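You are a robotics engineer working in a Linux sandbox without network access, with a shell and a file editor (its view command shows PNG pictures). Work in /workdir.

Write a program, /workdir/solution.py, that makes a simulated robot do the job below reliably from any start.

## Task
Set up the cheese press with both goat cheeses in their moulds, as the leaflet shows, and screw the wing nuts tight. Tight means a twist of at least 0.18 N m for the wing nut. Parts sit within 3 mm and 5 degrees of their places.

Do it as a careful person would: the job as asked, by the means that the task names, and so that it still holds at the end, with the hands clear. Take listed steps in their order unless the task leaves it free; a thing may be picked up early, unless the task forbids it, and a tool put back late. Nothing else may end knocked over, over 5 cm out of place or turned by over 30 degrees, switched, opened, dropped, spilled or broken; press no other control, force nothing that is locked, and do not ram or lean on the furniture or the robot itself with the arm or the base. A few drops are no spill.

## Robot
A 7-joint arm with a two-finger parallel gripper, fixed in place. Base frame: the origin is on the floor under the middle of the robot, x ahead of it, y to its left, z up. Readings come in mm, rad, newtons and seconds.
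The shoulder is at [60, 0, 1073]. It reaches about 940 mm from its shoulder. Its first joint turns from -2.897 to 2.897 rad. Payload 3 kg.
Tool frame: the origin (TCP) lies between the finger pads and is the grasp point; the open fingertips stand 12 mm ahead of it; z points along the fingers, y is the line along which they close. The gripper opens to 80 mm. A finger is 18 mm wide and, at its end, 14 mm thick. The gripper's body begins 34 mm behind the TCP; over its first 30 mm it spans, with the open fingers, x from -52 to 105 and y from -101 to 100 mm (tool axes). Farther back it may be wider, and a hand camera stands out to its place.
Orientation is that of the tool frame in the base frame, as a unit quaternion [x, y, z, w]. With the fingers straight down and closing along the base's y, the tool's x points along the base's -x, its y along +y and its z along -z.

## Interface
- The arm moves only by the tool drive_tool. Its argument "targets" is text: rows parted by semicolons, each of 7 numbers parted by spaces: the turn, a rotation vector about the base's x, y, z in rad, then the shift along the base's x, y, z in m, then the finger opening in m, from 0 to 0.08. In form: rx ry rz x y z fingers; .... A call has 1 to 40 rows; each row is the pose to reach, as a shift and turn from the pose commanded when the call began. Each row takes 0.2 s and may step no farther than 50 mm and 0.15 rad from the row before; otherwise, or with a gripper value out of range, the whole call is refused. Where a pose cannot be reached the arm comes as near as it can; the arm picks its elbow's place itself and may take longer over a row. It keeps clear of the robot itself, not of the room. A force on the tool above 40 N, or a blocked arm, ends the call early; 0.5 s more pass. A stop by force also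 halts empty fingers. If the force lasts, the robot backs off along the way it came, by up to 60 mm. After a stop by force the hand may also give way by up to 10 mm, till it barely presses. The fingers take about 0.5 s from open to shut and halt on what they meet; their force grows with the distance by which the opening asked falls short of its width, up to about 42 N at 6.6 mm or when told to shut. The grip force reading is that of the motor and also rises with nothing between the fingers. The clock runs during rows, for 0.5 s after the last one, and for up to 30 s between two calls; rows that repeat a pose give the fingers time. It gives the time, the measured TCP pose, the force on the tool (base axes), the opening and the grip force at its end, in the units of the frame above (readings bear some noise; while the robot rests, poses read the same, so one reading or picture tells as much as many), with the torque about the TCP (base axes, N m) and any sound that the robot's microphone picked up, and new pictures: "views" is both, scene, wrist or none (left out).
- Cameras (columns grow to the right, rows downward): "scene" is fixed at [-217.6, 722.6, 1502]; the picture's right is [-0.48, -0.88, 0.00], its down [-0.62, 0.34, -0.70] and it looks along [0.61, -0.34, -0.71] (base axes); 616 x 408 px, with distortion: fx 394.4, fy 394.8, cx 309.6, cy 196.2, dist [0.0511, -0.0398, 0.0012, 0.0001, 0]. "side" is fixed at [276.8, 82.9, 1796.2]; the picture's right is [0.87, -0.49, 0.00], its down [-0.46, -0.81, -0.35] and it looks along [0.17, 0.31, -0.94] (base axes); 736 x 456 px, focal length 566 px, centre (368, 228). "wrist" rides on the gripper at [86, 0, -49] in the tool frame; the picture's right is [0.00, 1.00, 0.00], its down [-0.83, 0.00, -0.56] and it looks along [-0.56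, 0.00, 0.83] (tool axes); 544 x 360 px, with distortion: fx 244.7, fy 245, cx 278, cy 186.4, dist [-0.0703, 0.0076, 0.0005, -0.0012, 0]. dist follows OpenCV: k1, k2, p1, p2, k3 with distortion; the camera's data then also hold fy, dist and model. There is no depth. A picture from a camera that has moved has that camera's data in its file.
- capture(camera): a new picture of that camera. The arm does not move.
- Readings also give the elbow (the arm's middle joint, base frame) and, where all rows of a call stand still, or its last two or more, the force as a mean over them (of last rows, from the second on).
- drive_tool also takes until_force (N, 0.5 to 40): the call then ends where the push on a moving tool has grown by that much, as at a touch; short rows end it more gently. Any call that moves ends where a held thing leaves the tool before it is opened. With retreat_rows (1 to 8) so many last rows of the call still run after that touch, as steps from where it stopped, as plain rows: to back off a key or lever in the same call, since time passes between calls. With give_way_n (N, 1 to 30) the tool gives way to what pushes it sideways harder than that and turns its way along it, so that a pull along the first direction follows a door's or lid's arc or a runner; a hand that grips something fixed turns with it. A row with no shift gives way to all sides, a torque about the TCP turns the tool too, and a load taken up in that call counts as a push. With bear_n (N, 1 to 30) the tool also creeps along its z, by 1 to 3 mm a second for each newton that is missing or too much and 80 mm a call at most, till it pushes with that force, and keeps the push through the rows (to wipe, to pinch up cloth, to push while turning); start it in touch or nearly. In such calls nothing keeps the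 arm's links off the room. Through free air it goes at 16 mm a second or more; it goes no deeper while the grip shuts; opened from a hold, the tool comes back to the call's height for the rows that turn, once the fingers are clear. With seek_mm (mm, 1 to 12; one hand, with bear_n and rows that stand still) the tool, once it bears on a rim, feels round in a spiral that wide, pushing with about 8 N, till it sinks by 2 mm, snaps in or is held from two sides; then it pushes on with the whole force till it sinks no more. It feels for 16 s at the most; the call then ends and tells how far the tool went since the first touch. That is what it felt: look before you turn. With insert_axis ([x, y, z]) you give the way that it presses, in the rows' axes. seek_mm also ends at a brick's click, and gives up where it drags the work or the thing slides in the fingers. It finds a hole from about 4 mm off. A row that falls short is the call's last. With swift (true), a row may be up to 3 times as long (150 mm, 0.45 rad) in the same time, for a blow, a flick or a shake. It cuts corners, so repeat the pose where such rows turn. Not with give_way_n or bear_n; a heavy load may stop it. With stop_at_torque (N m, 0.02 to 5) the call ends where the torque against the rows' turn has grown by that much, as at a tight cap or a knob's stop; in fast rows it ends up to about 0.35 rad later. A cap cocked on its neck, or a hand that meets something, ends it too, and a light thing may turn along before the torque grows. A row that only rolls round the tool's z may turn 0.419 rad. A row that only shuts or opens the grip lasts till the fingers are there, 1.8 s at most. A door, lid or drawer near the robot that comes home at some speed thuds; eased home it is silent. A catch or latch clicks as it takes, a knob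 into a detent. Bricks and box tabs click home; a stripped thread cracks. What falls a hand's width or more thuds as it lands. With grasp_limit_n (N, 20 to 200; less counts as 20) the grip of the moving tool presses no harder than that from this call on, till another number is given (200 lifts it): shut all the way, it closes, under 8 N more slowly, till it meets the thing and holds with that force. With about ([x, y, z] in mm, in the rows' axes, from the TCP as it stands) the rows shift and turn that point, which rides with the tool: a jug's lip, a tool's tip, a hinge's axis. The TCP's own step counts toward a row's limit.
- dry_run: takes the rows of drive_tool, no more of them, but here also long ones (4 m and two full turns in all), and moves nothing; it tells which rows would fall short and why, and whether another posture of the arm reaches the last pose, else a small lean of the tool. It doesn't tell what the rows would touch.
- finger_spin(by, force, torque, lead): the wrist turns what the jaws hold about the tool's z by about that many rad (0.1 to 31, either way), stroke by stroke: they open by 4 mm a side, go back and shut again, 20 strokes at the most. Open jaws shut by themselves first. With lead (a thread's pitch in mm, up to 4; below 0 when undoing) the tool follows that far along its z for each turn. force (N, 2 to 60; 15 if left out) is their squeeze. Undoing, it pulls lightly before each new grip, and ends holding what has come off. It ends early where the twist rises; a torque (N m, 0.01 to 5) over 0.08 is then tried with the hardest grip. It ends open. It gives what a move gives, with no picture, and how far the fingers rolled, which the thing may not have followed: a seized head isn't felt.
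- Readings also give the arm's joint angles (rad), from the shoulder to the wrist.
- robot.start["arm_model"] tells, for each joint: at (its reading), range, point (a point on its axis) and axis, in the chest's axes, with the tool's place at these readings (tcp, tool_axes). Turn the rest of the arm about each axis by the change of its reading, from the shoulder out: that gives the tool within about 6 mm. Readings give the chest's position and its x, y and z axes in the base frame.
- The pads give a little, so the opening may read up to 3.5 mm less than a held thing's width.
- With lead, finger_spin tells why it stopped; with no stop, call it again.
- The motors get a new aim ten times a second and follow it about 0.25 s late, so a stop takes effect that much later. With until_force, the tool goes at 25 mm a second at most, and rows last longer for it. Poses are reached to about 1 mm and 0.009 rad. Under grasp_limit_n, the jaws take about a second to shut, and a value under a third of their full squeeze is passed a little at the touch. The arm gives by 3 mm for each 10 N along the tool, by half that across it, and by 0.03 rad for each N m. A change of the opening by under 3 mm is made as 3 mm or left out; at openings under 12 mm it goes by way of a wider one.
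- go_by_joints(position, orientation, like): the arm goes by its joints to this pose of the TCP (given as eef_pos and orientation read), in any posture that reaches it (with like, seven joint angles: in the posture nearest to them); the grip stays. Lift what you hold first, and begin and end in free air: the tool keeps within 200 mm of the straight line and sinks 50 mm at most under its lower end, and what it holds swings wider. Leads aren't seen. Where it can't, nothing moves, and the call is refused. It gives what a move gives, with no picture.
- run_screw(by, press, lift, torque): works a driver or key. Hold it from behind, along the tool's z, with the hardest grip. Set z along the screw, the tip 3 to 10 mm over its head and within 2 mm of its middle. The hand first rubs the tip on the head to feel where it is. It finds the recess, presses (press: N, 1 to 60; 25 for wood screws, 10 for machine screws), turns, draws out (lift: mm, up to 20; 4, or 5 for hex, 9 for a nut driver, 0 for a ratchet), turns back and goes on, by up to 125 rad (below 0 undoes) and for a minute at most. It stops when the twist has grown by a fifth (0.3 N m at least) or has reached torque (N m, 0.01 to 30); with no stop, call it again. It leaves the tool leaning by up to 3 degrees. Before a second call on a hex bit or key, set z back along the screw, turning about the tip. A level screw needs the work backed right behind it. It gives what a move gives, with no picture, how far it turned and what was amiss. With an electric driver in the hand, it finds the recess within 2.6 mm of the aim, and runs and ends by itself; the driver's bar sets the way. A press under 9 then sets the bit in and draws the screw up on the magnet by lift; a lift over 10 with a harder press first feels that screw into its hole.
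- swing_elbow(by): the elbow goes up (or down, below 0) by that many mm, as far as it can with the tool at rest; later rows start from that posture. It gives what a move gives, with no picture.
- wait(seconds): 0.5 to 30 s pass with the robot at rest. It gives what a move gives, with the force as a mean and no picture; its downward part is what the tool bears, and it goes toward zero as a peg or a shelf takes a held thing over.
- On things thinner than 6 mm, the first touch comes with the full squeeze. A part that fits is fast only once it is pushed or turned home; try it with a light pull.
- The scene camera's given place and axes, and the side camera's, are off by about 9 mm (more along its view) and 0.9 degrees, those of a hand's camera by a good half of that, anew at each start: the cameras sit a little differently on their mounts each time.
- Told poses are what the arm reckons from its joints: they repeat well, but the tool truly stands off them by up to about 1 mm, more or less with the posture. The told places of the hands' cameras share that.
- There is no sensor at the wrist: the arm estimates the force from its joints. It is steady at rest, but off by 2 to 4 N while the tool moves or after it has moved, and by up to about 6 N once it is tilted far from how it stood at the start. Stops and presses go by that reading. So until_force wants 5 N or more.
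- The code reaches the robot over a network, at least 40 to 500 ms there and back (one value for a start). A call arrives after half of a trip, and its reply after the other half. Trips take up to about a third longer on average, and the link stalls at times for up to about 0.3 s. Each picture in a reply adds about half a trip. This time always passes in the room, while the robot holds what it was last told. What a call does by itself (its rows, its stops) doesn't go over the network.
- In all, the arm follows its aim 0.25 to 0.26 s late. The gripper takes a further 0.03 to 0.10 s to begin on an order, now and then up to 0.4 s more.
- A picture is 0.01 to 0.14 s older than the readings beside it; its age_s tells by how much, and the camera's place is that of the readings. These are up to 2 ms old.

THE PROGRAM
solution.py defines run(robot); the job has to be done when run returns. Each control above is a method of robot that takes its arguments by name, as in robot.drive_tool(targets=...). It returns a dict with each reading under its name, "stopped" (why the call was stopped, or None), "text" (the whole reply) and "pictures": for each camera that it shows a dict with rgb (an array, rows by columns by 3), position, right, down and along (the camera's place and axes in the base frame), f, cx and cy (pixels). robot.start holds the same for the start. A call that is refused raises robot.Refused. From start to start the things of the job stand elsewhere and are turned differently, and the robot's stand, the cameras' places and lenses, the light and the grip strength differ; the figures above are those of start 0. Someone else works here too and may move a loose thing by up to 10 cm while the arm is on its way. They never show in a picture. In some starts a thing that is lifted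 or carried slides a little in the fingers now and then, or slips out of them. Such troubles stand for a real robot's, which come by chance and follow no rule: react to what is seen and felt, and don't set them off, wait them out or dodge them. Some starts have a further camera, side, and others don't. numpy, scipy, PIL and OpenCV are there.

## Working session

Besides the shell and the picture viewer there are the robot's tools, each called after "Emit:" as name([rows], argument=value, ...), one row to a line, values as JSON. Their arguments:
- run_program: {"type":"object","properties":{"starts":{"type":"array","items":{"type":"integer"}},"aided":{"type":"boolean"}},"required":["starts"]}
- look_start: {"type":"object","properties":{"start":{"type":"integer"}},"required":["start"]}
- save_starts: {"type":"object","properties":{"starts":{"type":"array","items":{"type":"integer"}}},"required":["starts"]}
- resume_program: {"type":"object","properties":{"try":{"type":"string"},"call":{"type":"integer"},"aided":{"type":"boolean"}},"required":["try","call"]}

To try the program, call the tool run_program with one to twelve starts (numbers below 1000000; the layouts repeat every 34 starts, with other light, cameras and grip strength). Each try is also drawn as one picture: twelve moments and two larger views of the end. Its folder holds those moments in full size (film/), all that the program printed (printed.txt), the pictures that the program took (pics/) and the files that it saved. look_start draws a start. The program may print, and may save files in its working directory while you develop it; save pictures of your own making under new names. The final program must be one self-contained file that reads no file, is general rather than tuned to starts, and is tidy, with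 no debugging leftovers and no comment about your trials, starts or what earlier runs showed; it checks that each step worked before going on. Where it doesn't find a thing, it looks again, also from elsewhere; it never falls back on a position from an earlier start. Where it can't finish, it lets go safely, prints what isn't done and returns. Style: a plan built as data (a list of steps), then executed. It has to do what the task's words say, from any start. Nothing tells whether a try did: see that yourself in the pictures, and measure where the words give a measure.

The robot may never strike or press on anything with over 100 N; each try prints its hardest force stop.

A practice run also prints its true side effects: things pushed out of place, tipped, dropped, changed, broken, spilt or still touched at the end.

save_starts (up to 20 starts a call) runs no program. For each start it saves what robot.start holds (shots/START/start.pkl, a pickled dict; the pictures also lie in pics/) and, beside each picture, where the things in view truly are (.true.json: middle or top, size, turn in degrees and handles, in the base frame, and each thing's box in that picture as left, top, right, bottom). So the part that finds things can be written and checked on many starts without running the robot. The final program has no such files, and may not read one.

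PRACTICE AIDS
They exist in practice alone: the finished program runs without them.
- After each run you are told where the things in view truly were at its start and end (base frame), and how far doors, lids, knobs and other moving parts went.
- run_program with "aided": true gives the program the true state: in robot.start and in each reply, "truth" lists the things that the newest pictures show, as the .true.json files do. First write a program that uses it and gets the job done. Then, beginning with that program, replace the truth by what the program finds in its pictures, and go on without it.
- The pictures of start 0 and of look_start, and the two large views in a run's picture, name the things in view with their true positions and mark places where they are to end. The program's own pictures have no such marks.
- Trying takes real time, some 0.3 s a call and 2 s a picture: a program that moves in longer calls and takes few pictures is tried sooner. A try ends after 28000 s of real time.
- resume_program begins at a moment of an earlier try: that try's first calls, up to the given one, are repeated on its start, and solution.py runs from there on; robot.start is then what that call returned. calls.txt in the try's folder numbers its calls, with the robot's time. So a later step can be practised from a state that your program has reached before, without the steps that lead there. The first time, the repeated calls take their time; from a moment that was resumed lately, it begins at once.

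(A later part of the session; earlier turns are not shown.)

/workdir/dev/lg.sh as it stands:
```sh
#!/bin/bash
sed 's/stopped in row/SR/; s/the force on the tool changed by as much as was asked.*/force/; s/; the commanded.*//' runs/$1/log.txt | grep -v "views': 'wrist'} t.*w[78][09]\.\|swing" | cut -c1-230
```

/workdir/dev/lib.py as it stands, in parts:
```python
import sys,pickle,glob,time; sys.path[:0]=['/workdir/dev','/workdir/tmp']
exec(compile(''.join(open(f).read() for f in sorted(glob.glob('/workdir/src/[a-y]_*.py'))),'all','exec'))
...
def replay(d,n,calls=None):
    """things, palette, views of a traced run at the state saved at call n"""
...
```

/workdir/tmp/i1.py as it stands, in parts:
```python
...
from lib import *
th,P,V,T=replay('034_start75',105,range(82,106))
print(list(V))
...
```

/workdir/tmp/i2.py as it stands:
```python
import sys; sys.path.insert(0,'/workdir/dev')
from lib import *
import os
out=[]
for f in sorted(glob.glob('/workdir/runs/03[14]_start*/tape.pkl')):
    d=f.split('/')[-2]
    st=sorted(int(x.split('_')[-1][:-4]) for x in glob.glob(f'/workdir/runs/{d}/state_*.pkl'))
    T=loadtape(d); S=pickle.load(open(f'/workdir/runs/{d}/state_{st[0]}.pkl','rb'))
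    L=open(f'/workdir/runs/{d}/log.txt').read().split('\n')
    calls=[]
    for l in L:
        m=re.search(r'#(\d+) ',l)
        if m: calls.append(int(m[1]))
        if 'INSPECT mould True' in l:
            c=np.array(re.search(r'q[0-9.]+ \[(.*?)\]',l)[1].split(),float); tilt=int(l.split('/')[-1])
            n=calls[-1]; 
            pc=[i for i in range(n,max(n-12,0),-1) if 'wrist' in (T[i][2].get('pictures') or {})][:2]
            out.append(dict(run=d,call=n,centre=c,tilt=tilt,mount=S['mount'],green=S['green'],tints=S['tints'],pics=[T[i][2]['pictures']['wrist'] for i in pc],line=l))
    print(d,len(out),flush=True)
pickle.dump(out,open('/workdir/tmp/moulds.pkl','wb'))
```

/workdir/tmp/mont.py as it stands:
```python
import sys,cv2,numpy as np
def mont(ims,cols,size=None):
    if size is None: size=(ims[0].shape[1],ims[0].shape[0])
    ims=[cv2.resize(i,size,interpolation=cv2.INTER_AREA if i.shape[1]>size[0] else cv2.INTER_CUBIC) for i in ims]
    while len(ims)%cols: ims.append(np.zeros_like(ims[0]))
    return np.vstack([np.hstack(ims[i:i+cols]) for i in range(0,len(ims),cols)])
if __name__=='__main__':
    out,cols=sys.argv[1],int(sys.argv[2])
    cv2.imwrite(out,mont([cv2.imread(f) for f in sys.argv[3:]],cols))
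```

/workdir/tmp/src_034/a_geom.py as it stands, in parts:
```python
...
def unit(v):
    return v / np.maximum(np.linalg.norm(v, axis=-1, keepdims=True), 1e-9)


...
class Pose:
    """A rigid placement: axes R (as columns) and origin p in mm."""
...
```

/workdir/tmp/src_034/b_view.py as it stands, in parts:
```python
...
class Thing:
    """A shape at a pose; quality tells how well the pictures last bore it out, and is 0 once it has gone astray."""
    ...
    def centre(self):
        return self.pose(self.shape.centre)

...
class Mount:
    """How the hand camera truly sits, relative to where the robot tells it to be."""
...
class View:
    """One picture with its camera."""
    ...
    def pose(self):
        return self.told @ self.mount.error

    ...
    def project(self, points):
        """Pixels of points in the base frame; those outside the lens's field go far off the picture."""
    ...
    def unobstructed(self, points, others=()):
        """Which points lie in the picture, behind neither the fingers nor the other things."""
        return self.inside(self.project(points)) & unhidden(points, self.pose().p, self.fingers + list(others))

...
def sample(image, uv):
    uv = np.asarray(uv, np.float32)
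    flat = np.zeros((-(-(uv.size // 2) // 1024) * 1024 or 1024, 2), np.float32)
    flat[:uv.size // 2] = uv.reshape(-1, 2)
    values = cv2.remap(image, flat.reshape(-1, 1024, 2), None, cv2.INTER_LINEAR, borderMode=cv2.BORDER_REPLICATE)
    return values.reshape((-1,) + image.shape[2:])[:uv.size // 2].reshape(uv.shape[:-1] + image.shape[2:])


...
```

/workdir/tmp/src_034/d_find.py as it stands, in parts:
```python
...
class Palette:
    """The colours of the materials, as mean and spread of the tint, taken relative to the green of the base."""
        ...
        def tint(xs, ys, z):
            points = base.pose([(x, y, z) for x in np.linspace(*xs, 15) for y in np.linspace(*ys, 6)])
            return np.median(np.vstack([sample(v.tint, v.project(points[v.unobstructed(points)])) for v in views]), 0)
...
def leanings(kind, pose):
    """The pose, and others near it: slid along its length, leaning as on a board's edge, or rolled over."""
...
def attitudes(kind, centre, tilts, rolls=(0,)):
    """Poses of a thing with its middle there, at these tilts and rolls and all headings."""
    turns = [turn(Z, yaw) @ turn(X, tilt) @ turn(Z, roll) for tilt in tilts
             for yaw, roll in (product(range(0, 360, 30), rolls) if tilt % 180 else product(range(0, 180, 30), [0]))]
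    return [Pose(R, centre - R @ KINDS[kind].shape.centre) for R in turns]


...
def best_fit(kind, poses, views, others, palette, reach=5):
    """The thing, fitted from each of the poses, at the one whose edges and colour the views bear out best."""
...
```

```bash
cd /workdir && cat > tmp/i3.py <<'EOF'
import sys; sys.path.insert(0,'/workdir/dev')
from lib import *
D=pickle.load(open('/workdir/tmp/moulds.pkl','rb'))
def stats(m,v,z):
    disc=np.array([(x,y,z) for x in range(-22,23) for y in range(-22,23) if x*x+y*y<22**2],float)
    pts=m.pose(disc); n=m.pose.R[:,2]*(1 if z else -1)
    face=unit(v.pose().p-m.pose(Z*z))@n
    ok=v.unobstructed(pts)
    if face<0.2 or ok.mean()<0.6: return None
    uv=v.project(pts[ok]); g=np.hypot(*(sample(s,uv)[:,0] for s in v.slopes))
    sh=sample(v.shades,uv)[:,0]
    return 'face %.2f d%3.0f g50 %.3f g90 %.3f g98 %.3f max %.3f std %.3f'%(face,np.linalg.norm(v.pose().p-m.centre()),*np.percentile(g,(50,90,98,100)),sh.std())
for r in D:
    M=Mount(); M.error=Pose(*r['mount']); P=Palette(); P.green=r['green']; P.tints=r['tints']
    V=[View(p,M,80) for p in r['pics']]
    poses=attitudes('mould',r['centre'],(90,)) if 60<r['tilt']<120 else leanings('mould',Pose(p=r['centre']-Z*27.5))
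    m=best_fit('mould',poses,V,[],P)
    for v in V:
        for z in (0,55):
            s=stats(m,v,z)
            if s: print(r['run'],r['call'],r['tilt'],'q%.2f'%m.quality,z,s)
th,P,V,T=replay('034_start75',151,range(82,300))
m=[t for t in th if t.kind=='mould' and t.pose.p[1]<-100][0]
for c,v in V.items():
    s=stats(m,v,55) if c>104 else None
    if s: print('closed',c,s)
m=Thing('mould',None)
V2=[V[c] for c in (82,83,88,89,90)]
m=best_fit('mould',attitudes('mould',np.array([419.5,66.1,767.7]),(90,)),V2,[],P)
for c in (82,83,88,89,90):
    print(c,stats(m,V[c],0),stats(m,V[c],55))
EOF
python3 tmp/i3.py
```

```text
034_start68 29 0 q0.83 55 face 0.76 d149 g50 0.014 g90 0.041 g98 0.084 max 0.179 std 0.135
034_start68 29 0 q0.83 55 face 0.81 d148 g50 0.016 g90 0.040 g98 0.085 max 0.163 std 0.154
034_start68 43 0 q0.81 55 face 0.76 d148 g50 0.014 g90 0.036 g98 0.063 max 0.122 std 0.139
034_start68 43 0 q0.81 55 face 0.67 d148 g50 0.014 g90 0.034 g98 0.091 max 0.335 std 0.132
034_start69 25 0 q0.85 55 face 0.76 d161 g50 0.012 g90 0.031 g98 0.072 max 0.178 std 0.124
034_start69 25 0 q0.85 55 face 0.89 d161 g50 0.014 g90 0.037 g98 0.097 max 0.170 std 0.129
034_start69 45 0 q0.84 55 face 0.76 d161 g50 0.012 g90 0.029 g98 0.067 max 0.137 std 0.134
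034_start69 45 0 q0.84 55 face 0.73 d162 g50 0.013 g90 0.032 g98 0.087 max 0.277 std 0.125
034_start70 38 0 q0.84 55 face 0.66 d164 g50 0.013 g90 0.031 g98 0.102 max 0.219 std 0.099
034_start70 38 0 q0.84 55 face 0.95 d163 g50 0.014 g90 0.047 g98 0.115 max 0.252 std 0.142
034_start70 52 0 q0.84 55 face 0.78 d163 g50 0.013 g90 0.035 g98 0.090 max 0.216 std 0.129
034_start70 52 0 q0.84 55 face 0.77 d164 g50 0.013 g90 0.032 g98 0.093 max 0.158 std 0.135
034_start71 28 0 q0.80 55 face 0.77 d165 g50 0.014 g90 0.038 g98 0.073 max 0.132 std 0.124
034_start71 28 0 q0.80 55 face 0.77 d164 g50 0.018 g90 0.046 g98 0.080 max 0.163 std 0.151
034_start71 39 0 q0.73 55 face 0.94 d163 g50 0.015 g90 0.045 g98 0.070 max 0.120 std 0.107
034_start71 39 0 q0.73 55 face 0.63 d164 g50 0.015 g90 0.041 g98 0.098 max 0.186 std 0.129
034_start71 53 0 q0.85 55 face 0.82 d164 g50 0.020 g90 0.050 g98 0.082 max 0.160 std 0.153
034_start71 53 0 q0.85 55 face 0.76 d164 g50 0.017 g90 0.038 g98 0.067 max 0.118 std 0.152
034_start71 55 0 q0.83 55 face 0.77 d165 g50 0.017 g90 0.041 g98 0.081 max 0.236 std 0.155
034_start71 55 0 q0.83 55 face 0.82 d164 g50 0.020 g90 0.050 g98 0.083 max 0.159 std 0.158
034_start73 34 0 q0.70 55 face 0.73 d154 g50 0.016 g90 0.063 g98 0.113 max 0.177 std 0.156
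034_start73 34 0 q0.70 55 face 0.75 d154 g50 0.019 g90 0.060 g98 0.098 max 0.149 std 0.169
034_start73 49 0 q0.84 55 face 0.73 d153 g50 0.017 g90 0.041 g98 0.141 max 0.475 std 0.153
034_start73 49 0 q0.84 55 face 0.76 d153 g50 0.017 g90 0.055 g98 0.099 max 0.186 std 0.152
034_start75 34 0 q0.80 55 face 0.72 d143 g50 0.016 g90 0.036 g98 0.065 max 0.219 std 0.137
034_start75 34 0 q0.80 55 face 0.69 d144 g50 0.015 g90 0.032 g98 0.075 max 0.195 std 0.138
034_start75 46 0 q0.86 55 face 0.92 d144 g50 0.015 g90 0.040 g98 0.072 max 0.145 std 0.115
034_start75 46 0 q0.86 55 face 0.60 d144 g50 0.015 g90 0.034 g98 0.080 max 0.204 std 0.125
034_start75 58 14 q0.85 55 face 0.70 d144 g50 0.012 g90 0.028 g98 0.103 max 0.222 std 0.103
034_start75 58 14 q0.85 55 face 0.50 d143 g50 0.014 g90 0.033 g98 0.157 max 0.550 std 0.099
034_start75 60 14 q0.82 55 face 0.86 d144 g50 0.014 g90 0.038 g98 0.078 max 0.172 std 0.128
034_start75 60 14 q0.82 55 face 0.70 d145 g50 0.012 g90 0.027 g98 0.066 max 0.203 std 0.105
034_start75 72 14 q0.86 55 face 0.93 d145 g50 0.014 g90 0.041 g98 0.097 max 0.170 std 0.119
034_start75 72 14 q0.86 55 face 0.66 d144 g50 0.016 g90 0.032 g98 0.074 max 0.315 std 0.103
034_start75 74 14 q0.84 55 face 0.67 d144 g50 0.016 g90 0.034 g98 0.107 max 0.448 std 0.104
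034_start75 74 14 q0.84 55 face 0.93 d145 g50 0.015 g90 0.043 g98 0.093 max 0.171 std 0.119
034_start75 90 90 q0.91 0 face 0.41 d144 g50 0.013 g90 0.069 g98 0.168 max 0.235 std 0.094
034_start75 92 90 q0.95 0 face 0.40 d145 g50 0.013 g90 0.088 g98 0.183 max 0.281 std 0.104
034_start80 34 0 q0.84 55 face 0.77 d159 g50 0.015 g90 0.039 g98 0.090 max 0.254 std 0.139
034_start80 34 0 q0.84 55 face 0.67 d159 g50 0.013 g90 0.031 g98 0.074 max 0.157 std 0.133
034_start80 51 0 q0.83 55 face 0.77 d159 g50 0.012 g90 0.026 g98 0.060 max 0.147 std 0.099
034_start80 51 0 q0.83 55 face 0.83 d159 g50 0.014 g90 0.032 g98 0.088 max 0.159 std 0.118
034_start80 54 0 q0.87 55 face 0.96 d159 g50 0.014 g90 0.052 g98 0.111 max 0.307 std 0.106
034_start80 54 0 q0.87 55 face 0.67 d159 g50 0.013 g90 0.029 g98 0.076 max 0.134 std 0.134
034_start80 68 0 q0.79 55 face 0.78 d160 g50 0.015 g90 0.035 g98 0.063 max 0.149 std 0.116
034_start80 68 0 q0.79 55 face 0.77 d159 g50 0.012 g90 0.027 g98 0.061 max 0.194 std 0.114
034_start81 31 0 q0.81 55 face 0.76 d163 g50 0.014 g90 0.030 g98 0.050 max 0.088 std 0.141
034_start81 31 0 q0.81 55 face 0.76 d163 g50 0.014 g90 0.029 g98 0.048 max 0.087 std 0.134
034_start81 46 0 q0.79 55 face 0.89 d164 g50 0.014 g90 0.032 g98 0.052 max 0.094 std 0.123
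034_start81 46 0 q0.79 55 face 0.76 d164 g50 0.015 g90 0.032 g98 0.056 max 0.102 std 0.152
034_start82 25 0 q0.83 55 face 0.74 d136 g50 0.014 g90 0.028 g98 0.059 max 0.189 std 0.109
034_start82 25 0 q0.83 55 face 0.75 d137 g50 0.016 g90 0.035 g98 0.073 max 0.184 std 0.140
034_start82 42 0 q0.84 55 face 0.88 d137 g50 0.015 g90 0.038 g98 0.083 max 0.221 std 0.127
034_start82 42 0 q0.84 55 face 0.74 d138 g50 0.015 g90 0.036 g98 0.081 max 0.173 std 0.140
034_start82 44 0 q0.87 55 face 0.73 d138 g50 0.017 g90 0.040 g98 0.086 max 0.189 std 0.139
034_start82 44 0 q0.87 55 face 0.93 d136 g50 0.016 g90 0.040 g98 0.073 max 0.201 std 0.129
034_start82 56 14 q0.87 55 face 0.89 d137 g50 0.013 g90 0.029 g98 0.058 max 0.155 std 0.080
034_start82 56 14 q0.87 55 face 0.84 d137 g50 0.018 g90 0.040 g98 0.100 max 0.346 std 0.106
034_start82 58 14 q0.85 55 face 0.85 d137 g50 0.017 g90 0.038 g98 0.076 max 0.225 std 0.102
034_start82 58 14 q0.85 55 face 0.89 d138 g50 0.013 g90 0.029 g98 0.055 max 0.154 std 0.082
034_start82 71 0 q0.84 55 face 0.88 d137 g50 0.015 g90 0.039 g98 0.077 max 0.184 std 0.127
034_start82 71 0 q0.84 55 face 0.74 d137 g50 0.015 g90 0.033 g98 0.062 max 0.196 std 0.132
034_start83 30 0 q0.82 55 face 0.77 d159 g50 0.022 g90 0.047 g98 0.082 max 0.214 std 0.172
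034_start83 30 0 q0.82 55 face 0.66 d161 g50 0.018 g90 0.037 g98 0.083 max 0.182 std 0.123
034_start83 45 0 q0.80 55 face 0.76 d160 g50 0.017 g90 0.037 g98 0.075 max 0.195 std 0.120
034_start83 45 0 q0.80 55 face 0.63 d160 g50 0.019 g90 0.037 g98 0.067 max 0.254 std 0.111
034_start88 26 0 q0.83 55 face 0.73 d158 g50 0.015 g90 0.041 g98 0.076 max 0.148 std 0.149
034_start88 26 0 q0.83 55 face 0.73 d157 g50 0.015 g90 0.034 g98 0.069 max 0.143 std 0.147
034_start88 39 0 q0.73 55 face 0.93 d159 g50 0.014 g90 0.045 g98 0.081 max 0.186 std 0.125
034_start88 39 0 q0.73 55 face 0.62 d158 g50 0.015 g90 0.045 g98 0.093 max 0.181 std 0.147
034_start97 30 0 q0.84 55 face 0.76 d164 g50 0.014 g90 0.032 g98 0.085 max 0.181 std 0.111
034_start97 30 0 q0.84 55 face 0.76 d163 g50 0.016 g90 0.040 g98 0.089 max 0.212 std 0.148
034_start97 50 0 q0.82 55 face 0.76 d164 g50 0.015 g90 0.034 g98 0.077 max 0.187 std 0.128
034_start97 50 0 q0.82 55 face 0.76 d164 g50 0.014 g90 0.033 g98 0.090 max 0.194 std 0.127
closed 120 face 0.51 d208 g50 0.009 g90 0.026 g98 0.034 max 0.042 std 0.039
closed 129 face 0.84 d150 g50 0.006 g90 0.024 g98 0.129 max 0.218 std 0.076
closed 132 face 0.84 d150 g50 0.006 g90 0.025 g98 0.122 max 0.203 std 0.078
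closed 135 face 0.84 d151 g50 0.006 g90 0.025 g98 0.126 max 0.226 std 0.075
closed 138 face 0.85 d150 g50 0.007 g90 0.026 g98 0.117 max 0.211 std 0.080
closed 141 face 0.85 d151 g50 0.004 g90 0.021 g98 0.127 max 0.199 std 0.065
closed 144 face 0.85 d151 g50 0.007 g90 0.028 g98 0.119 max 0.211 std 0.078
closed 147 face 0.85 d152 g50 0.005 g90 0.022 g98 0.120 max 0.218 std 0.068
closed 152 face 0.48 d323 g50 0.013 g90 0.139 g98 0.225 max 0.267 std 0.113
closed 153 face 0.42 d369 g50 0.017 g90 0.031 g98 0.037 max 0.044 std 0.055
closed 163 face 0.66 d135 g50 0.008 g90 0.037 g98 0.169 max 0.303 std 0.130
closed 166 face 0.63 d136 g50 0.008 g90 0.039 g98 0.173 max 0.328 std 0.137
closed 169 face 0.64 d135 g50 0.009 g90 0.038 g98 0.177 max 0.283 std 0.138
closed 172 face 0.64 d134 g50 0.008 g90 0.039 g98 0.185 max 0.289 std 0.137
closed 175 face 0.62 d136 g50 0.008 g90 0.039 g98 0.202 max 0.270 std 0.141
closed 178 face 0.62 d134 g50 0.009 g90 0.038 g98 0.183 max 0.285 std 0.140
closed 181 face 0.60 d135 g50 0.008 g90 0.040 g98 0.184 max 0.300 std 0.144
closed 186 face 0.63 d259 g50 0.006 g90 0.022 g98 0.034 max 0.050 std 0.036
closed 187 face 0.40 d373 g50 0.024 g90 0.233 g98 0.326 max 0.414 std 0.202
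closed 196 face 0.27 d253 g50 0.013 g90 0.129 g98 0.188 max 0.256 std 0.164
closed 201 face 0.66 d136 g50 0.008 g90 0.040 g98 0.176 max 0.268 std 0.131
closed 204 face 0.65 d136 g50 0.008 g90 0.039 g98 0.185 max 0.286 std 0.135
closed 207 face 0.63 d136 g50 0.008 g90 0.041 g98 0.186 max 0.294 std 0.138
closed 210 face 0.63 d135 g50 0.010 g90 0.038 g98 0.181 max 0.288 std 0.139
closed 213 face 0.61 d136 g50 0.008 g90 0.040 g98 0.191 max 0.314 std 0.142
closed 216 face 0.62 d132 g50 0.010 g90 0.039 g98 0.182 max 0.296 std 0.143
closed 219 face 0.60 d134 g50 0.008 g90 0.039 g98 0.195 max 0.302 std 0.142
closed 224 face 0.63 d259 g50 0.006 g90 0.021 g98 0.031 max 0.045 std 0.035
closed 225 face 0.41 d373 g50 0.026 g90 0.227 g98 0.354 max 0.408 std 0.207
closed 232 face 0.27 d253 g50 0.014 g90 0.127 g98 0.189 max 0.241 std 0.169
closed 233 face 0.26 d254 g50 0.012 g90 0.132 g98 0.193 max 0.247 std 0.165
closed 241 face 0.66 d136 g50 0.009 g90 0.037 g98 0.167 max 0.266 std 0.127
closed 244 face 0.65 d137 g50 0.009 g90 0.035 g98 0.164 max 0.301 std 0.130
closed 247 face 0.63 d136 g50 0.008 g90 0.035 g98 0.165 max 0.260 std 0.129
closed 250 face 0.63 d135 g50 0.008 g90 0.033 g98 0.178 max 0.267 std 0.128
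closed 253 face 0.62 d134 g50 0.009 g90 0.037 g98 0.177 max 0.278 std 0.138
closed 256 face 0.61 d133 g50 0.010 g90 0.036 g98 0.181 max 0.279 std 0.138
closed 259 face 0.60 d134 g50 0.009 g90 0.037 g98 0.171 max 0.285 std 0.138
closed 264 face 0.63 d259 g50 0.006 g90 0.023 g98 0.033 max 0.042 std 0.035
closed 265 face 0.41 d373 g50 0.022 g90 0.222 g98 0.305 max 0.375 std 0.193
closed 272 face 0.26 d253 g50 0.015 g90 0.139 g98 0.187 max 0.236 std 0.175
closed 277 face 0.66 d136 g50 0.008 g90 0.038 g98 0.178 max 0.287 std 0.131
closed 280 face 0.64 d136 g50 0.007 g90 0.040 g98 0.184 max 0.296 std 0.135
closed 283 face 0.64 d136 g50 0.009 g90 0.037 g98 0.178 max 0.310 std 0.137
closed 286 face 0.63 d135 g50 0.009 g90 0.038 g98 0.173 max 0.306 std 0.137
closed 291 face 0.42 d377 g50 0.015 g90 0.030 g98 0.040 max 0.104 std 0.054
82 face 0.30 d233 g50 0.012 g90 0.025 g98 0.037 max 0.075 std 0.036 None
83 None face 0.45 d251 g50 0.024 g90 0.048 g98 0.093 max 0.173 std 0.126
88 None None
89 None None
90 None face 0.42 d144 g50 0.013 g90 0.037 g98 0.112 max 0.203 std 0.085
```

```bash
cd /workdir && sed -i "s/if 'INSPECT mould True' in l:/if 'INSPECT mould True' in l or ('INSPECT cheese True' in l and sum(o['run']==d and 'cheese' in o['line'] for o in out)<1):/" tmp/i2.py && python3 tmp/i2.py | tail -1; cat > tmp/i3.py <<'EOF'
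import sys; sys.path.insert(0,'/workdir/dev')
from lib import *
D=pickle.load(open('/workdir/tmp/moulds.pkl','rb'))
def stats(m,v,z,R=21):
    disc=np.array([(x,y,z) for x in np.arange(-R,R+.1,.7) for y in np.arange(-R,R+.1,.7) if x*x+y*y<R**2],float)
    pts=m.pose(disc); n=m.pose.R[:,2]*(1 if z else -1)
    face=unit(v.pose().p-m.pose(Z*z))@n
    ok=v.unobstructed(pts)
    if face<0.2 or ok.mean()<0.6: return None
    uv=v.project(pts[ok]); L=v.tint[...,2].copy()
    l=sample(cv2.GaussianBlur(L,(0,0),0.6),uv); d=disc[ok]/R
    A=np.c_[np.ones(len(d)),d[:,0],d[:,1]]; r=l-A@np.linalg.lstsq(A,l,rcond=None)[0]
    dog=sample(cv2.GaussianBlur(L,(0,0),2.5)-cv2.GaussianBlur(L,(0,0),0.6),uv)
    return np.array([face,np.linalg.norm(v.pose().p-m.centre()),l.std(),r.std(),-r.min(),np.ptp(l),dog.max()])
R={'open':[],'cheese':[],'closed':[]}
for r in D:
    M=Mount(); M.error=Pose(*r['mount']); P=Palette(); P.green=r['green']; P.tints=r['tints']
    V=[View(p,M,80) for p in r['pics']]; k='cheese' if 'cheese' in r['line'] else 'mould'; h=34 if k=='cheese' else 55
    poses=attitudes(k,r['centre'],(90,)) if 60<r['tilt']<120 else leanings(k,Pose(p=r['centre']-Z*h/2))
    m=best_fit(k,poses,V,[],P)
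    for v in V:
        for z in (0,h):
            s=stats(m,v,z,16 if k=='cheese' else 21)
            if s is not None: R['cheese' if k=='cheese' else 'open'].append(s)
th,P,V,T=replay('034_start75',151,range(82,300))
m=[t for t in th if t.kind=='mould' and t.pose.p[1]<-100][0]
for c in (120,153,186,224,264): R['closed'].append(stats(m,V[c],55))
V2=[V[c] for c in (82,83,88,89,90)]
m=best_fit('mould',attitudes('mould',np.array([419.5,66.1,767.7]),(90,)),V2,[],P)
R['closed'].append(stats(m,V[82],0))
print('face dist std resid_std resid_min ptp dog')
for k,a in R.items():
    a=np.array(a); print(k,len(a)); print(np.percentile(a,(0,5,50,95,100),axis=0) if k!='closed' else a)
EOF
python3 tmp/i3.py
```

```text
034_start97 50
face dist std resid_std resid_min ptp dog
open 74
[[  0.398 136.062   0.138   0.041   0.264   0.81    0.132]
 [  0.614 136.721   0.194   0.058   0.299   1.049   0.156]
 [  0.76  158.545   0.294   0.131   0.467   1.475   0.288]
 [  0.931 164.258   0.341   0.192   0.716   1.752   0.39 ]
 [  0.961 165.435   0.39    0.199   0.898   1.966   0.537]]
cheese 24
[[  0.57  129.439   0.013   0.007   0.023   0.06    0.009]
 [  0.588 131.366   0.02    0.007   0.023   0.101   0.01 ]
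 [  0.782 153.458   0.035   0.01    0.033   0.162   0.012]
 [  0.906 157.035   0.042   0.017   0.049   0.199   0.02 ]
 [  0.918 157.96    0.046   0.023   0.051   0.209   0.026]]
closed 6
[[  0.511 207.885   0.014   0.008   0.02    0.063   0.013]
 [  0.425 369.423   0.014   0.009   0.02    0.065   0.014]
 [  0.632 258.783   0.026   0.012   0.038   0.109   0.013]
 [  0.626 259.461   0.023   0.01    0.025   0.095   0.013]
 [  0.626 259.243   0.023   0.01    0.028   0.089   0.014]
 [  0.3   232.553   0.061   0.017   0.068   0.27    0.045]]
```

```bash
cd /workdir && cat runs/034_start88/printed.txt; dev/lg.sh 034_start88 | awk '/STEP lay the bar/{f=1} /STEP set a wing nut on the right/{f=0} f' | head -70; grep -n "SURVEY" runs/034_start88/log.txt
```

```text
Trying to lay the bar over the rods: the hand was stopped on its way (stopped in row 22: the force on the tool passed its limit at 51 N (the readings are from after the stop); the commanded pose is now the measured one).
Looking for the bar again.
Trying to set a wing nut on the left rod: the nut can't be put down as it now sits in the fingers.
Looking for the nut again.
The nut stuck 3 mm above its place.
The nut took a twist of 0.42 N m.
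The nut took a twist of 0.47 N m.
The press is set up and both nuts are tight.
 621 STEP lay the bar over the rods call 92
 636 INSPECT bar True q0.89 [777.0 331.8 753.3] d[-0.2 -1.4 1.4] r[-0.0 0.7 0.2] tilt 7 roll -3 err[0.0 0.8 -0.7] tilt 6.7/7
 640 CHOOSE bar final w31 o45 c3.7  lean 3
 648 #95 drive 15 {'views': 'wrist'} t310 [766.6 359.3 795.7] F[-0.4 -1.3 0.4] M0.08 w44.8 g0.0 q3 -0.14 q7 1.58 
 648 REFIT bar q0.91 d[0.1 -0.2 0.2] r[-0.1 -0.1 -0.2] err[0.1 0.6 -0.5] tilt 6.7/7
 651 #96 drive 5 {'until_force': 8} t313 [767.0 358.5 763.7] F[0.3 -1.2 1.2] M0.06 w44.8 g0.0 q3 -0.14 q7 1.58 
 656 #97 drive 21 {'until_force': 6} t317 [766.1 359.1 760.7] F[0.4 -1.9 3.0] M-0.05 w44.8 g0.4 q3 -0.14 q7 1.59 SR 18: force
 658 #98 drive 2  t318 [766.1 359.3 760.7] F[0.3 -1.5 2.0] M-0.03 w44.8 g0.1 q3 -0.13 q7 1.58 
 661 #99 drive 2 {'grasp_limit_n': 200} t320 [766.7 359.2 762.3] F[0.7 -1.1 4.0] M0.04 w29.6 g38.5 q3 -0.14 q7 1.59 
 665 #100 drive 5  t321 [766.8 359.5 781.4] F[-0.4 -0.6 1.4] M0.02 w29.6 g38.3 q3 -0.14 q7 1.58 
 675 #101 drive 22 {'views': 'wrist'} t327 [599.2 3.7 877.0] F[0.6 -0.2 2.4] M-0.17 w29.6 g39.3 q3 -0.37 q7 1.43 SR 22: the force on the tool passed its limit at 51 N (the readings are from after the stop)
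 675 SETBACK the hand was stopped on its way (SR 22: the force on the tool passed its limit at 51 N (the readings are from after the stop)
 675 STEP free the hand call 101
 694 #102 drive 40  t336 [718.0 268.9 865.3] F[0.0 0.3 0.9] M0.08 w29.6 g38.9 q3 0.38 q7 -2.32 
 698 #103 drive 4 {'views': 'wrist'} t337 [717.9 267.7 796.3] F[1.3 -0.9 0.2] M-0.17 w29.6 g38.8 q3 0.34 q7 -2.31 
 715 #106 drive 40 {'until_force': 7} t347 [717.5 267.8 762.8] F[-0.2 0.6 1.3] M0.05 w29.2 g38.5 q3 0.20 q7 -2.39 SR 38: force
 716 #107 drive 2  t348 [717.5 268.2 762.7] F[-0.3 0.4 0.7] M-0.07 w38.4 g0.1 q3 0.19 q7 -2.38 
 718 #108 drive 6  t350 [716.9 267.7 823.1] F[0.0 -0.4 -0.5] M0.04 w38.4 g0.1 q3 0.22 q7 -2.39 
 718 STEP lay the bar over the rods call 108
 735 REFOUND bar q0.00 [686.3 274.4 755.1] tilt 0 roll -0
 750 INSPECT bar True q0.90 [686.5 274.4 755.0] d[0.2 0.1 -0.1] r[0.6 0.0 -0.0] tilt 1 roll -0 err[-0.5 0.4 -0.0] tilt 0.9/0
 760 INSPECT bar True q0.89 [686.6 274.2 755.1] d[0.1 -0.2 0.1] r[0.0 0.1 0.1] tilt 1 roll -0 err[-0.4 0.2 0.1] tilt 1.0/0
 762 CHOOSE bar final w30 o44 c2.7  lean 1
 772 #116 drive 25 {'views': 'wrist'} t387 [702.0 270.7 789.1] F[0.5 0.6 0.9] M-0.09 w44.0 g0.0 q3 0.28 q7 -2.36 
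 772 REFIT bar q0.90 d[-0.0 -0.1 0.2] r[-0.3 -0.2 -0.2] err[-0.4 0.1 0.3] tilt 0.6/0
 774 #117 drive 5 {'until_force': 8} t389 [702.0 270.7 763.9] F[0.7 0.5 0.7] M0.03 w44.0 g0.0 q3 0.27 q7 -2.35 
 775 #118 drive 2 {'grasp_limit_n': 200} t390 [701.9 270.7 764.0] F[0.9 0.6 0.7] M0.04 w29.2 g38.8 q3 0.27 q7 -2.35 
 779 #119 drive 5  t392 [701.5 269.8 783.3] F[0.7 0.7 -1.3] M-0.09 w29.2 g39.1 q3 0.28 q7 -2.35 
 789 #120 drive 22 {'views': 'wrist'} t397 [600.8 -40.2 861.2] F[-0.4 -0.3 0.9] M0.06 w29.2 g38.7 q3 0.04 q7 -1.64 
 789 EXAM q0.89 d[0.1 0.2 -0.0] r[-0.4 -0.2 -0.1]
 789 REFIT base q0.85 d[0.1 -0.3 -0.0] r[0.0 0.0 0.0] err[-0.4 -0.5 0.0] tilt 0.1/0
 791 #121 drive 1  t398 [599.9 -41.1 861.2] F[-0.6 0.1 0.4] M-0.02 w29.2 g39.0 q3 0.04 q7 -1.63 
 798 #122 drive 11 {'until_force': 8.0} t401 [600.9 -40.7 852.6] F[-1.5 -0.7 2.2] M-0.15 w29.2 g39.0 q3 0.03 q7 -1.63 SR 10: force
 798 LETGO gap -0.1 lean 1
 800 #123 drive 2  t402 [600.9 -40.7 852.6] F[-0.6 -0.5 1.4] M-0.19 w40.4 g0.0 q3 0.03 q7 -1.63 
 803 #124 drive 5 {'views': 'wrist'} t404 [600.4 -40.8 897.6] F[0.1 -0.2 -0.9] M0.11 w40.4 g0.0 q3 0.04 q7 -1.63 
 803 REFIT bar q0.89 d[1.1 -0.2 0.1] r[0.1 -0.5 -0.0] err[-0.4 0.2 0.1] tilt 0.5/0
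 803 SEATED bar 0 True q0.89 [0.2 1.0 0.1] tilt 0.5
 803 STEP set a wing nut on the left rod call 124
 817 INSPECT nut True q0.74 [618.5 -186.9 755.6] d[0.2 0.1 0.4] r[-0.1 -0.3 1.2] tilt 97 roll -37 err[-0.5 0.1 -0.4] tilt 96.9/97
 820 CHOOSE nut rest w15 o35 c3.1 makeshift lean 15
 826 #129 drive 3 {'views': 'wrist'} t418 [630.2 -197.6 798.4] F[0.3 -0.9 1.0] M-0.05 w34.8 g0.1 q3 -0.19 q7 -0.14 
 826 REFIT nut q0.87 d[0.1 -0.1 0.5] r[0.4 0.1 0.2] err[-0.4 -0.0 0.1] tilt 96.9/97
 828 #130 drive 5 {'until_force': 8} t420 [629.6 -197.4 771.2] F[0.0 0.0 2.6] M0.02 w34.8 g0.1 q3 -0.17 q7 -0.16 
 831 #131 drive 2 {'grasp_limit_n': 200} t421 [630.3 -197.3 772.1] F[0.3 0.3 5.0] M-0.11 w3.6 g39.5 q3 -0.17 q7 -0.15 
 835 #132 drive 5  t423 [630.5 -197.4 790.8] F[1.0 -0.7 1.1] M-0.29 w3.6 g39.2 q3 -0.18 q7 -0.15 
 847 #133 drive 22 {'views': 'wrist'} t428 [582.6 -270.8 778.7] F[-0.6 0.0 -0.1] M-0.02 w3.6 g39.2 q3 0.02 q7 0.35 
 848 EXAM q0.74 d[11.4 1.0 -11.8] r[21.5 36.2 28.8]
 848 SETBACK the nut can't be put down as it now sits in the fingers
 848 STEP free the hand call 133
 866 #134 drive 36 {'views': 'wrist'} t437 [605.2 -252.6 809.7] F[0.7 -0.3 0.9] M-0.03 w3.6 g38.6 q3 0.23 q7 -2.30 
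 875 #135 drive 40 {'until_force': 7} t442 [605.0 -252.1 793.8] F[0.5 -0.6 2.3] M-0.11 w3.6 g39.2 q3 0.23 q7 -2.30 SR 20: force
 878 #136 drive 2  t443 [604.6 -252.9 794.0] F[0.8 -0.5 2.1] M0.00 w29.6 g0.1 q3 0.23 q7 -2.30 
 882 #137 drive 6  t445 [605.1 -252.9 853.9] F[0.5 -0.2 1.9] M-0.05 w29.6 g0.1 q3 0.24 q7 -2.30 
 882 STEP set a wing nut on the left rod call 137
 901 REFOUND nut q0.00 [624.0 -254.3 759.4] tilt 1 roll -1
 914 INSPECT nut True q0.84 [624.3 -254.3 759.5] d[0.4 -0.1 0.2] r[-0.5 -0.7 -0.0] tilt 0 roll -0 err[-0.7 0.7 -0.5] tilt 0.2/0
 928 INSPECT nut True q0.81 [709.6 -351.7 757.0] d[0.2 -1.4 -0.8] r[-4.2 3.6 -3.0] tilt 90 roll 17 err[-0.4 0.3 0.0] tilt 89.8/90
 931 CHOOSE nut final w45 o65 c4.2  lean 0
 937 #145 drive 20 {'views': 'wrist'} t481 [703.2 -356.3 792.1] F[-0.4 1.0 0.2] M-0.17 w64.8 g0.0 q3 0.09 q7 -0.98 
 937 REFIT nut q0.85 d[0.1 -0.1 0.1] r[0.1 -0.6 0.1] err[-0.2 0.3 0.0] tilt 90.4/90
 940 #146 drive 5 {'until_force': 8} t483 [703.9 -355.9 763.4] F[-0.5 0.1 0.6] M-0.07 w64.8 g0.1 q3 0.09 q7 -0.99 
 946 #147 drive 22 {'until_force': 6} t488 [703.0 -356.0 761.1] F[0.6 0.1 0.8] M-0.16 w64.8 g0.0 q3 0.09 q7 -1.00 SR 19: force
 947 #148 drive 2  t489 [703.1 -355.8 761.6] F[0.2 0.1 -0.3] M-0.02 w64.8 g0.1 q3 0.09 q7 -0.99 
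 949 #149 drive 2 {'grasp_limit_n': 200} t490 [703.2 -355.8 761.8] F[0.3 0.3 0.0] M-0.02 w43.2 g38.1 q3 0.09 q7 -0.99 
 952 #150 drive 5  t492 [703.5 -356.3 781.5] F[0.4 -0.2 0.4] M-0.05 w43.2 g38.6 q3 0.09 q7 -0.99 
 964 #151 drive 24 {'views': 'wrist'} t498 [600.1 81.3 892.0] F[0.5 2.6 -3.3] M0.09 w43.2 g38.2 q3 -0.02 q7 -0.59 
 964 EXAM q0.81 d[0.5 0.2 -0.3] r[0.8 0.2 0.8]
 964 REFIT base q0.81 d[-0.6 0.0 0.0] r[0.0 0.0 -0.0] err[-1.0 -0.5 0.0] tilt 0.1/0
 967 #152 drive 1  t499 [601.7 79.5 892.3] F[0.5 2.6 -3.0] M-0.08 w43.2 g38.5 q3 -0.02 q7 -0.60 
13: 212 SURVEY mount d[0.7 -5.0 -4.8] r[-0.2 0.3 -0.3] base [599.7 -24.9 740.0] base:0.71 leaf:0.89 moul:0.84 moul:0.83 chee:0.94 chee:0.94 pan:0.69 foll:0.78 foll:0.76 bar:0.84 nut:0.77 nut:0.73 moul:0.79 curd:0.83
```

```bash
cd /workdir && dev/lg.sh 034_start73 | awk '/STEP lay the bar/{f=1} /STEP set a wing nut on the left/{f=0} f' | head -60; dev/lg.sh 034_start73 | grep "LETGO\|SURVEY"
```

```text
 637 STEP lay the bar over the rods call 112
 652 INSPECT bar True q0.88 [736.3 204.4 761.6] d[-0.6 -0.2 -0.1] r[0.1 -0.7 0.0] tilt 1 roll -0 err[0.3 -0.6 -1.4] tilt 0.9/0
 655 CHOOSE bar final w30 o44 c2.7  lean 1
 664 #117 drive 21 {'views': 'wrist'} t321 [736.1 189.1 795.4] F[3.6 0.4 -0.9] M-0.16 w43.9 g0.0 q3 0.19 q7 -1.18 
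 665 REFIT bar q0.90 d[-0.0 -0.1 0.5] r[-0.3 0.7 0.0] err[0.3 -0.6 -0.9] tilt 0.3/0
 667 #118 drive 5 {'until_force': 8} t323 [736.6 189.5 770.5] F[2.7 -0.9 0.6] M0.00 w43.9 g0.1 q3 0.18 q7 -1.17 
 669 #119 drive 2 {'grasp_limit_n': 200} t324 [737.0 189.1 770.5] F[3.1 -0.4 0.6] M0.01 w29.5 g23.5 q3 0.18 q7 -1.18 
 671 #120 drive 5  t326 [736.9 189.4 789.7] F[2.1 -1.1 -0.6] M-0.06 w29.5 g23.1 q3 0.19 q7 -1.18 
 681 #121 drive 20 {'views': 'wrist'} t331 [587.8 -91.2 861.2] F[2.0 -0.3 -2.3] M-0.04 w29.5 g23.2 q3 0.14 q7 -1.68 
 681 EXAM q0.88 d[0.6 1.2 -4.1] r[-5.4 -0.2 -0.7]
 681 REFIT base q0.85 d[0.2 0.2 -0.0] r[0.0 0.0 -0.0] err[0.2 -0.8 -0.0] tilt 0.1/0
 684 #122 drive 1  t332 [587.3 -91.2 861.0] F[-1.9 -2.4 -1.9] M0.29 w29.5 g22.7 q3 0.15 q7 -1.69 
 688 #123 drive 11 {'until_force': 8.0} t333 [587.1 -89.8 852.6] F[0.2 0.1 0.1] M0.04 w29.5 g23.0 q3 0.15 q7 -1.69 SR 3: force
 695 #124 drive 19 {'until_force': 12.0} t336 [587.3 -90.5 851.8] F[3.1 -0.3 2.2] M-0.01 w29.5 g23.1 q3 0.15 q7 -1.69 SR 11: force
 701 #125 drive 3 {'views': 'wrist'} t337 [587.4 -89.6 859.3] F[-1.3 -1.3 -2.5] M0.02 w29.5 g23.2 q3 0.15 q7 -1.68 
 701 EXAM q0.88 d[-0.0 -0.0 0.2] r[-0.1 -0.1 -0.4]
 701 REFIT base None d[0.0 0.0 0.0] r[0.0 0.0 0.0] err[0.2 -0.8 -0.0] tilt 0.1/0
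 705 #126 drive 1  t338 [587.3 -89.7 859.3] F[-6.2 1.2 -0.9] M0.24 w29.5 g23.1 q3 0.15 q7 -1.68 
 708 #127 drive 11 {'until_force': 8.0} t340 [587.3 -90.3 854.3] F[1.9 -1.4 -0.2] M0.03 w29.5 g23.7 q3 0.15 q7 -1.68 SR 3: force
 717 #128 drive 21 {'until_force': 12.0} t343 [587.5 -91.1 851.9] F[1.0 -0.9 1.7] M0.04 w29.5 g22.8 q3 0.15 q7 -1.68 SR 13: force
 721 #129 drive 2 {'views': 'wrist'} t344 [587.2 -90.3 857.6] F[-1.5 -2.8 -2.8] M0.38 w29.5 g23.3 q3 0.15 q7 -1.67 
 721 EXAM q0.88 d[-0.5 0.3 -1.5] r[1.8 -1.2 -0.8]
 721 REFIT base None d[0.0 0.0 0.0] r[0.0 0.0 0.0] err[0.2 -0.8 -0.0] tilt 0.1/0
 723 #130 drive 1  t345 [587.7 -90.3 857.5] F[-10.7 -0.2 0.4] M0.53 w29.7 g23.3 q3 0.13 q7 -1.63 
 726 #131 drive 11 {'until_force': 8.0} t346 [588.0 -91.3 852.1] F[-3.4 -1.8 0.4] M0.29 w29.7 g23.9 q3 0.13 q7 -1.63 SR 3: force
 732 #132 drive 20 {'until_force': 12.0} t348 [588.0 -91.0 851.6] F[-2.6 -2.7 2.5] M0.43 w29.5 g22.8 q3 0.13 q7 -1.63 SR 9: force
 737 #133 drive 2 {'views': 'wrist'} t349 [588.0 -90.8 854.3] F[-9.8 -0.8 -3.0] M0.47 w29.8 g22.8 q3 0.12 q7 -1.61 
 737 EXAM q0.88 d[0.0 -0.0 0.3] r[1.2 -1.0 -0.7]
 737 REFIT base None d[0.0 0.0 0.0] r[0.0 0.0 0.0] err[0.2 -0.8 -0.0] tilt 0.1/0
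 740 #134 drive 1  t350 [588.3 -90.7 854.3] F[-10.3 -1.1 -3.3] M0.58 w30.0 g22.7 q3 0.11 q7 -1.58 
 746 #135 drive 11 {'until_force': 8.0} t352 [587.8 -90.9 851.7] F[-0.7 -1.4 -0.1] M0.28 w29.8 g22.7 q3 0.11 q7 -1.58 SR 7: force
 753 #136 drive 18 {'until_force': 12.0} t355 [587.5 -91.2 851.5] F[-1.1 -1.8 1.8] M0.31 w29.8 g23.4 q3 0.11 q7 -1.59 SR 12: force
 757 #137 drive 2 {'views': 'wrist'} t356 [587.2 -91.2 852.6] F[-0.3 -3.4 -2.2] M0.51 w29.8 g23.2 q3 0.10 q7 -1.58 
 757 EXAM q0.88 d[-0.0 -2.0 4.1] r[1.6 0.2 0.9]
 757 REFIT base q0.78 d[0.1 -0.1 -0.0] r[0.0 -0.0 -0.0] err[0.3 -0.9 -0.0] tilt 0.0/0
 761 #138 drive 1  t358 [587.8 -89.3 854.9] F[-1.4 -4.4 -1.6] M0.32 w29.7 g22.7 q3 0.11 q7 -1.59 
 771 #139 drive 11 {'until_force': 8.0} t361 [587.5 -89.1 851.5] F[-0.6 -1.6 0.4] M0.51 w29.5 g22.9 q3 0.12 q7 -1.59 SR 11: force
 771 LETGO gap -0.6 lean 2
 775 #140 drive 2  t362 [587.5 -89.0 851.5] F[2.5 0.8 -0.6] M0.12 w40.6 g0.1 q3 0.12 q7 -1.59 
 778 #141 drive 5 {'views': 'wrist'} t364 [588.6 -88.5 896.4] F[2.4 -2.2 -0.5] M0.02 w40.6 g0.0 q3 0.13 q7 -1.61 
 778 REFIT bar q0.78 d[0.3 0.0 -0.6] r[0.1 -1.2 -0.6] err[0.4 -2.0 -0.6] tilt 1.2/0
 778 SEATED bar 0 True q0.88 [-0.0 0.1 -0.6] tilt 1.2
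 209 SURVEY mount d[-0.6 -1.4 0.0] r[0.4 0.8 0.1] base [588.0 -75.9 740.0] base:0.75 leaf:0.90 moul:0.83 moul:0.78 chee:0.96 chee:0.95 pan:0.67 foll:0.86 foll:0.85 bar:0.91 nut:0.80 nut:0.66 moul:0.76 curd:0.89
 290 LETGO gap -1.8 lean 0
 347 LETGO gap 0.4 lean 11
 406 LETGO gap 0.4 lean 1
 474 LETGO gap 30.2 lean 2
 525 LETGO gap 34.3 lean 3
 572 LETGO gap -0.2 lean 1
 632 LETGO gap -0.2 lean 1
 771 LETGO gap -0.6 lean 2
 834 LETGO gap 0.3 lean 91
 919 LETGO gap -0.4 lean 14
 973 LETGO gap 0.5 lean 90
```

```bash
cd /workdir && cat dev/ed.py build.sh mkfull.sh mkrest.sh dev/rest.py dev/full.py; grep -n "\.skin" src/*.py | cut -c1-160; for r in 019_start1 024_start0 026_start25 031_start6 034_start69; do dev/lg.sh $r | awk '/STEP lay the bar/{f=1} /STEP set a wing/{f=0} f' | grep -B1 EXAM | head -1 | cut -c1-80; done
```

```text
def sub(p,a,b):
    p='/workdir/src/'+p; s=open(p).read(); assert s.count(a)==1,(p,a,s.count(a)); open(p,'w').write(s.replace(a,b))
def block(p,a,b,new):
    p='/workdir/src/'+p; s=open(p).read(); i=s.index(a); j=s.index(b,i) if b else len(s); open(p,'w').write(s[:i]+new+s[j:])
#!/bin/bash
cd /workdir; cat src/[a-y]_*.py ${1:-src/z_run.py} > solution.py
#!/bin/bash
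cd /workdir; cat src/z_run.py dev/trace.py dev/full.py > tmp/main.py; ./build.sh tmp/main.py; (cd tmp; python3 -c "import sys; sys.path.insert(0,'..'); import solution"); date -u
#!/bin/bash
cd /workdir; cat src/z_run.py dev/trace.py dev/rest.py > tmp/main.py; ./build.sh tmp/main.py; (cd tmp; python3 -c "import sys; sys.path.insert(0,'..'); import solution"); date -u


# ---- dev only: go on from a saved state (tmp/resume.json: start -> [run, call, number of steps])
import json as _js
def run(robot):
    start=_os.getcwd().split('start')[-1].split('_')[0]; d,n,count=_js.load(open('/workdir/tmp/resume.json'))[start]
    rec,job,S=load_state(robot,f'/workdir/runs/{d}_start{start}/state_{n}.pkl')
    first=[s[0] for s in PLAN].index(S['step'])
    try:
        for what,action,*a in PLAN[first:first+count]:
            for _ in range(4):
                log('STEP',what,'call',rec.n)
                if not job.mover.held: save_state(rec,job,str(rec.n),step=what)
                if guarded(rec,what,action,job,*a): break
                guarded(rec,'free the hand',job.mover.recover)
            else: break
    except Exception:
        import traceback; print(traceback.format_exc()[-900:])
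    log('END',[(t['name'][-4:],t['centre'],t['tilt']) for t in rec.truth]); rec.save()

_run=run
def run(robot):
    rec=Rec(robot); jobs=[]
    init=Job.__init__
    def keep(s,r): init(s,r); jobs.append(s)
    Job.__init__=keep
    g=guarded
    def traced(robot,what,action,*a):
        log('STEP',what,'call',rec.n)
        if jobs[0].bench.base and not jobs[0].mover.held: save_state(rec,jobs[0],str(rec.n),step=what)
        return g(robot,what,action,*a)
    globals()['guarded']=traced
    try: _run(rec)
    except Exception:
        import traceback; print(traceback.format_exc()[-900:])
    log('END',[(t['name'][-4:],t['centre'],t['tilt']) for t in rec.truth]); rec.save()
src/a_geom.py:136:        self.skin = self.points[~self.inner]
src/i_moves.py:70:        points, centre = thing.pose(thing.shape.skin), thing.centre()
src/i_moves.py:84:        points, centre = thing.pose(thing.shape.skin), thing.centre()
src/i_moves.py:113:        bench.go(Pose(tool.R, (*tool.p[:2], thing.pose(thing.shape.skin)[:, 2].max() + 35)), around, opening=0.0)
src/i_moves.py:131:            if len(seats) < 36 and relief.heights(seat(thing.shape.skin)).max() < spot[2] + 2.5:
src/i_moves.py:199:        relief, load = self.bench.relief(), self.in_hand(self.held.shape.skin)
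 474 #98 drive 18 {'views': 'wrist'} t343 [551.7 -204.6 862.0] F[1.4 -0.3 -1.5] 
 669 #120 drive 18 {'views': 'wrist'} t379 [523.0 384.2 861.3] F[1.0 0.1 -0.8] M
 488 #115 drive 18 {'views': 'wrist'} t314 [584.5 60.8 861.1] F[0.1 1.0 -1.5] M-
 603 #120 drive 20 {'views': 'wrist'} t359 [565.4 344.7 862.1] F[0.6 1.0 1.0] M-
 703 #121 drive 36 {'views': 'wrist'} t355 [553.4 -174.3 860.1] F[-1.8 0.2 -2.9]
```

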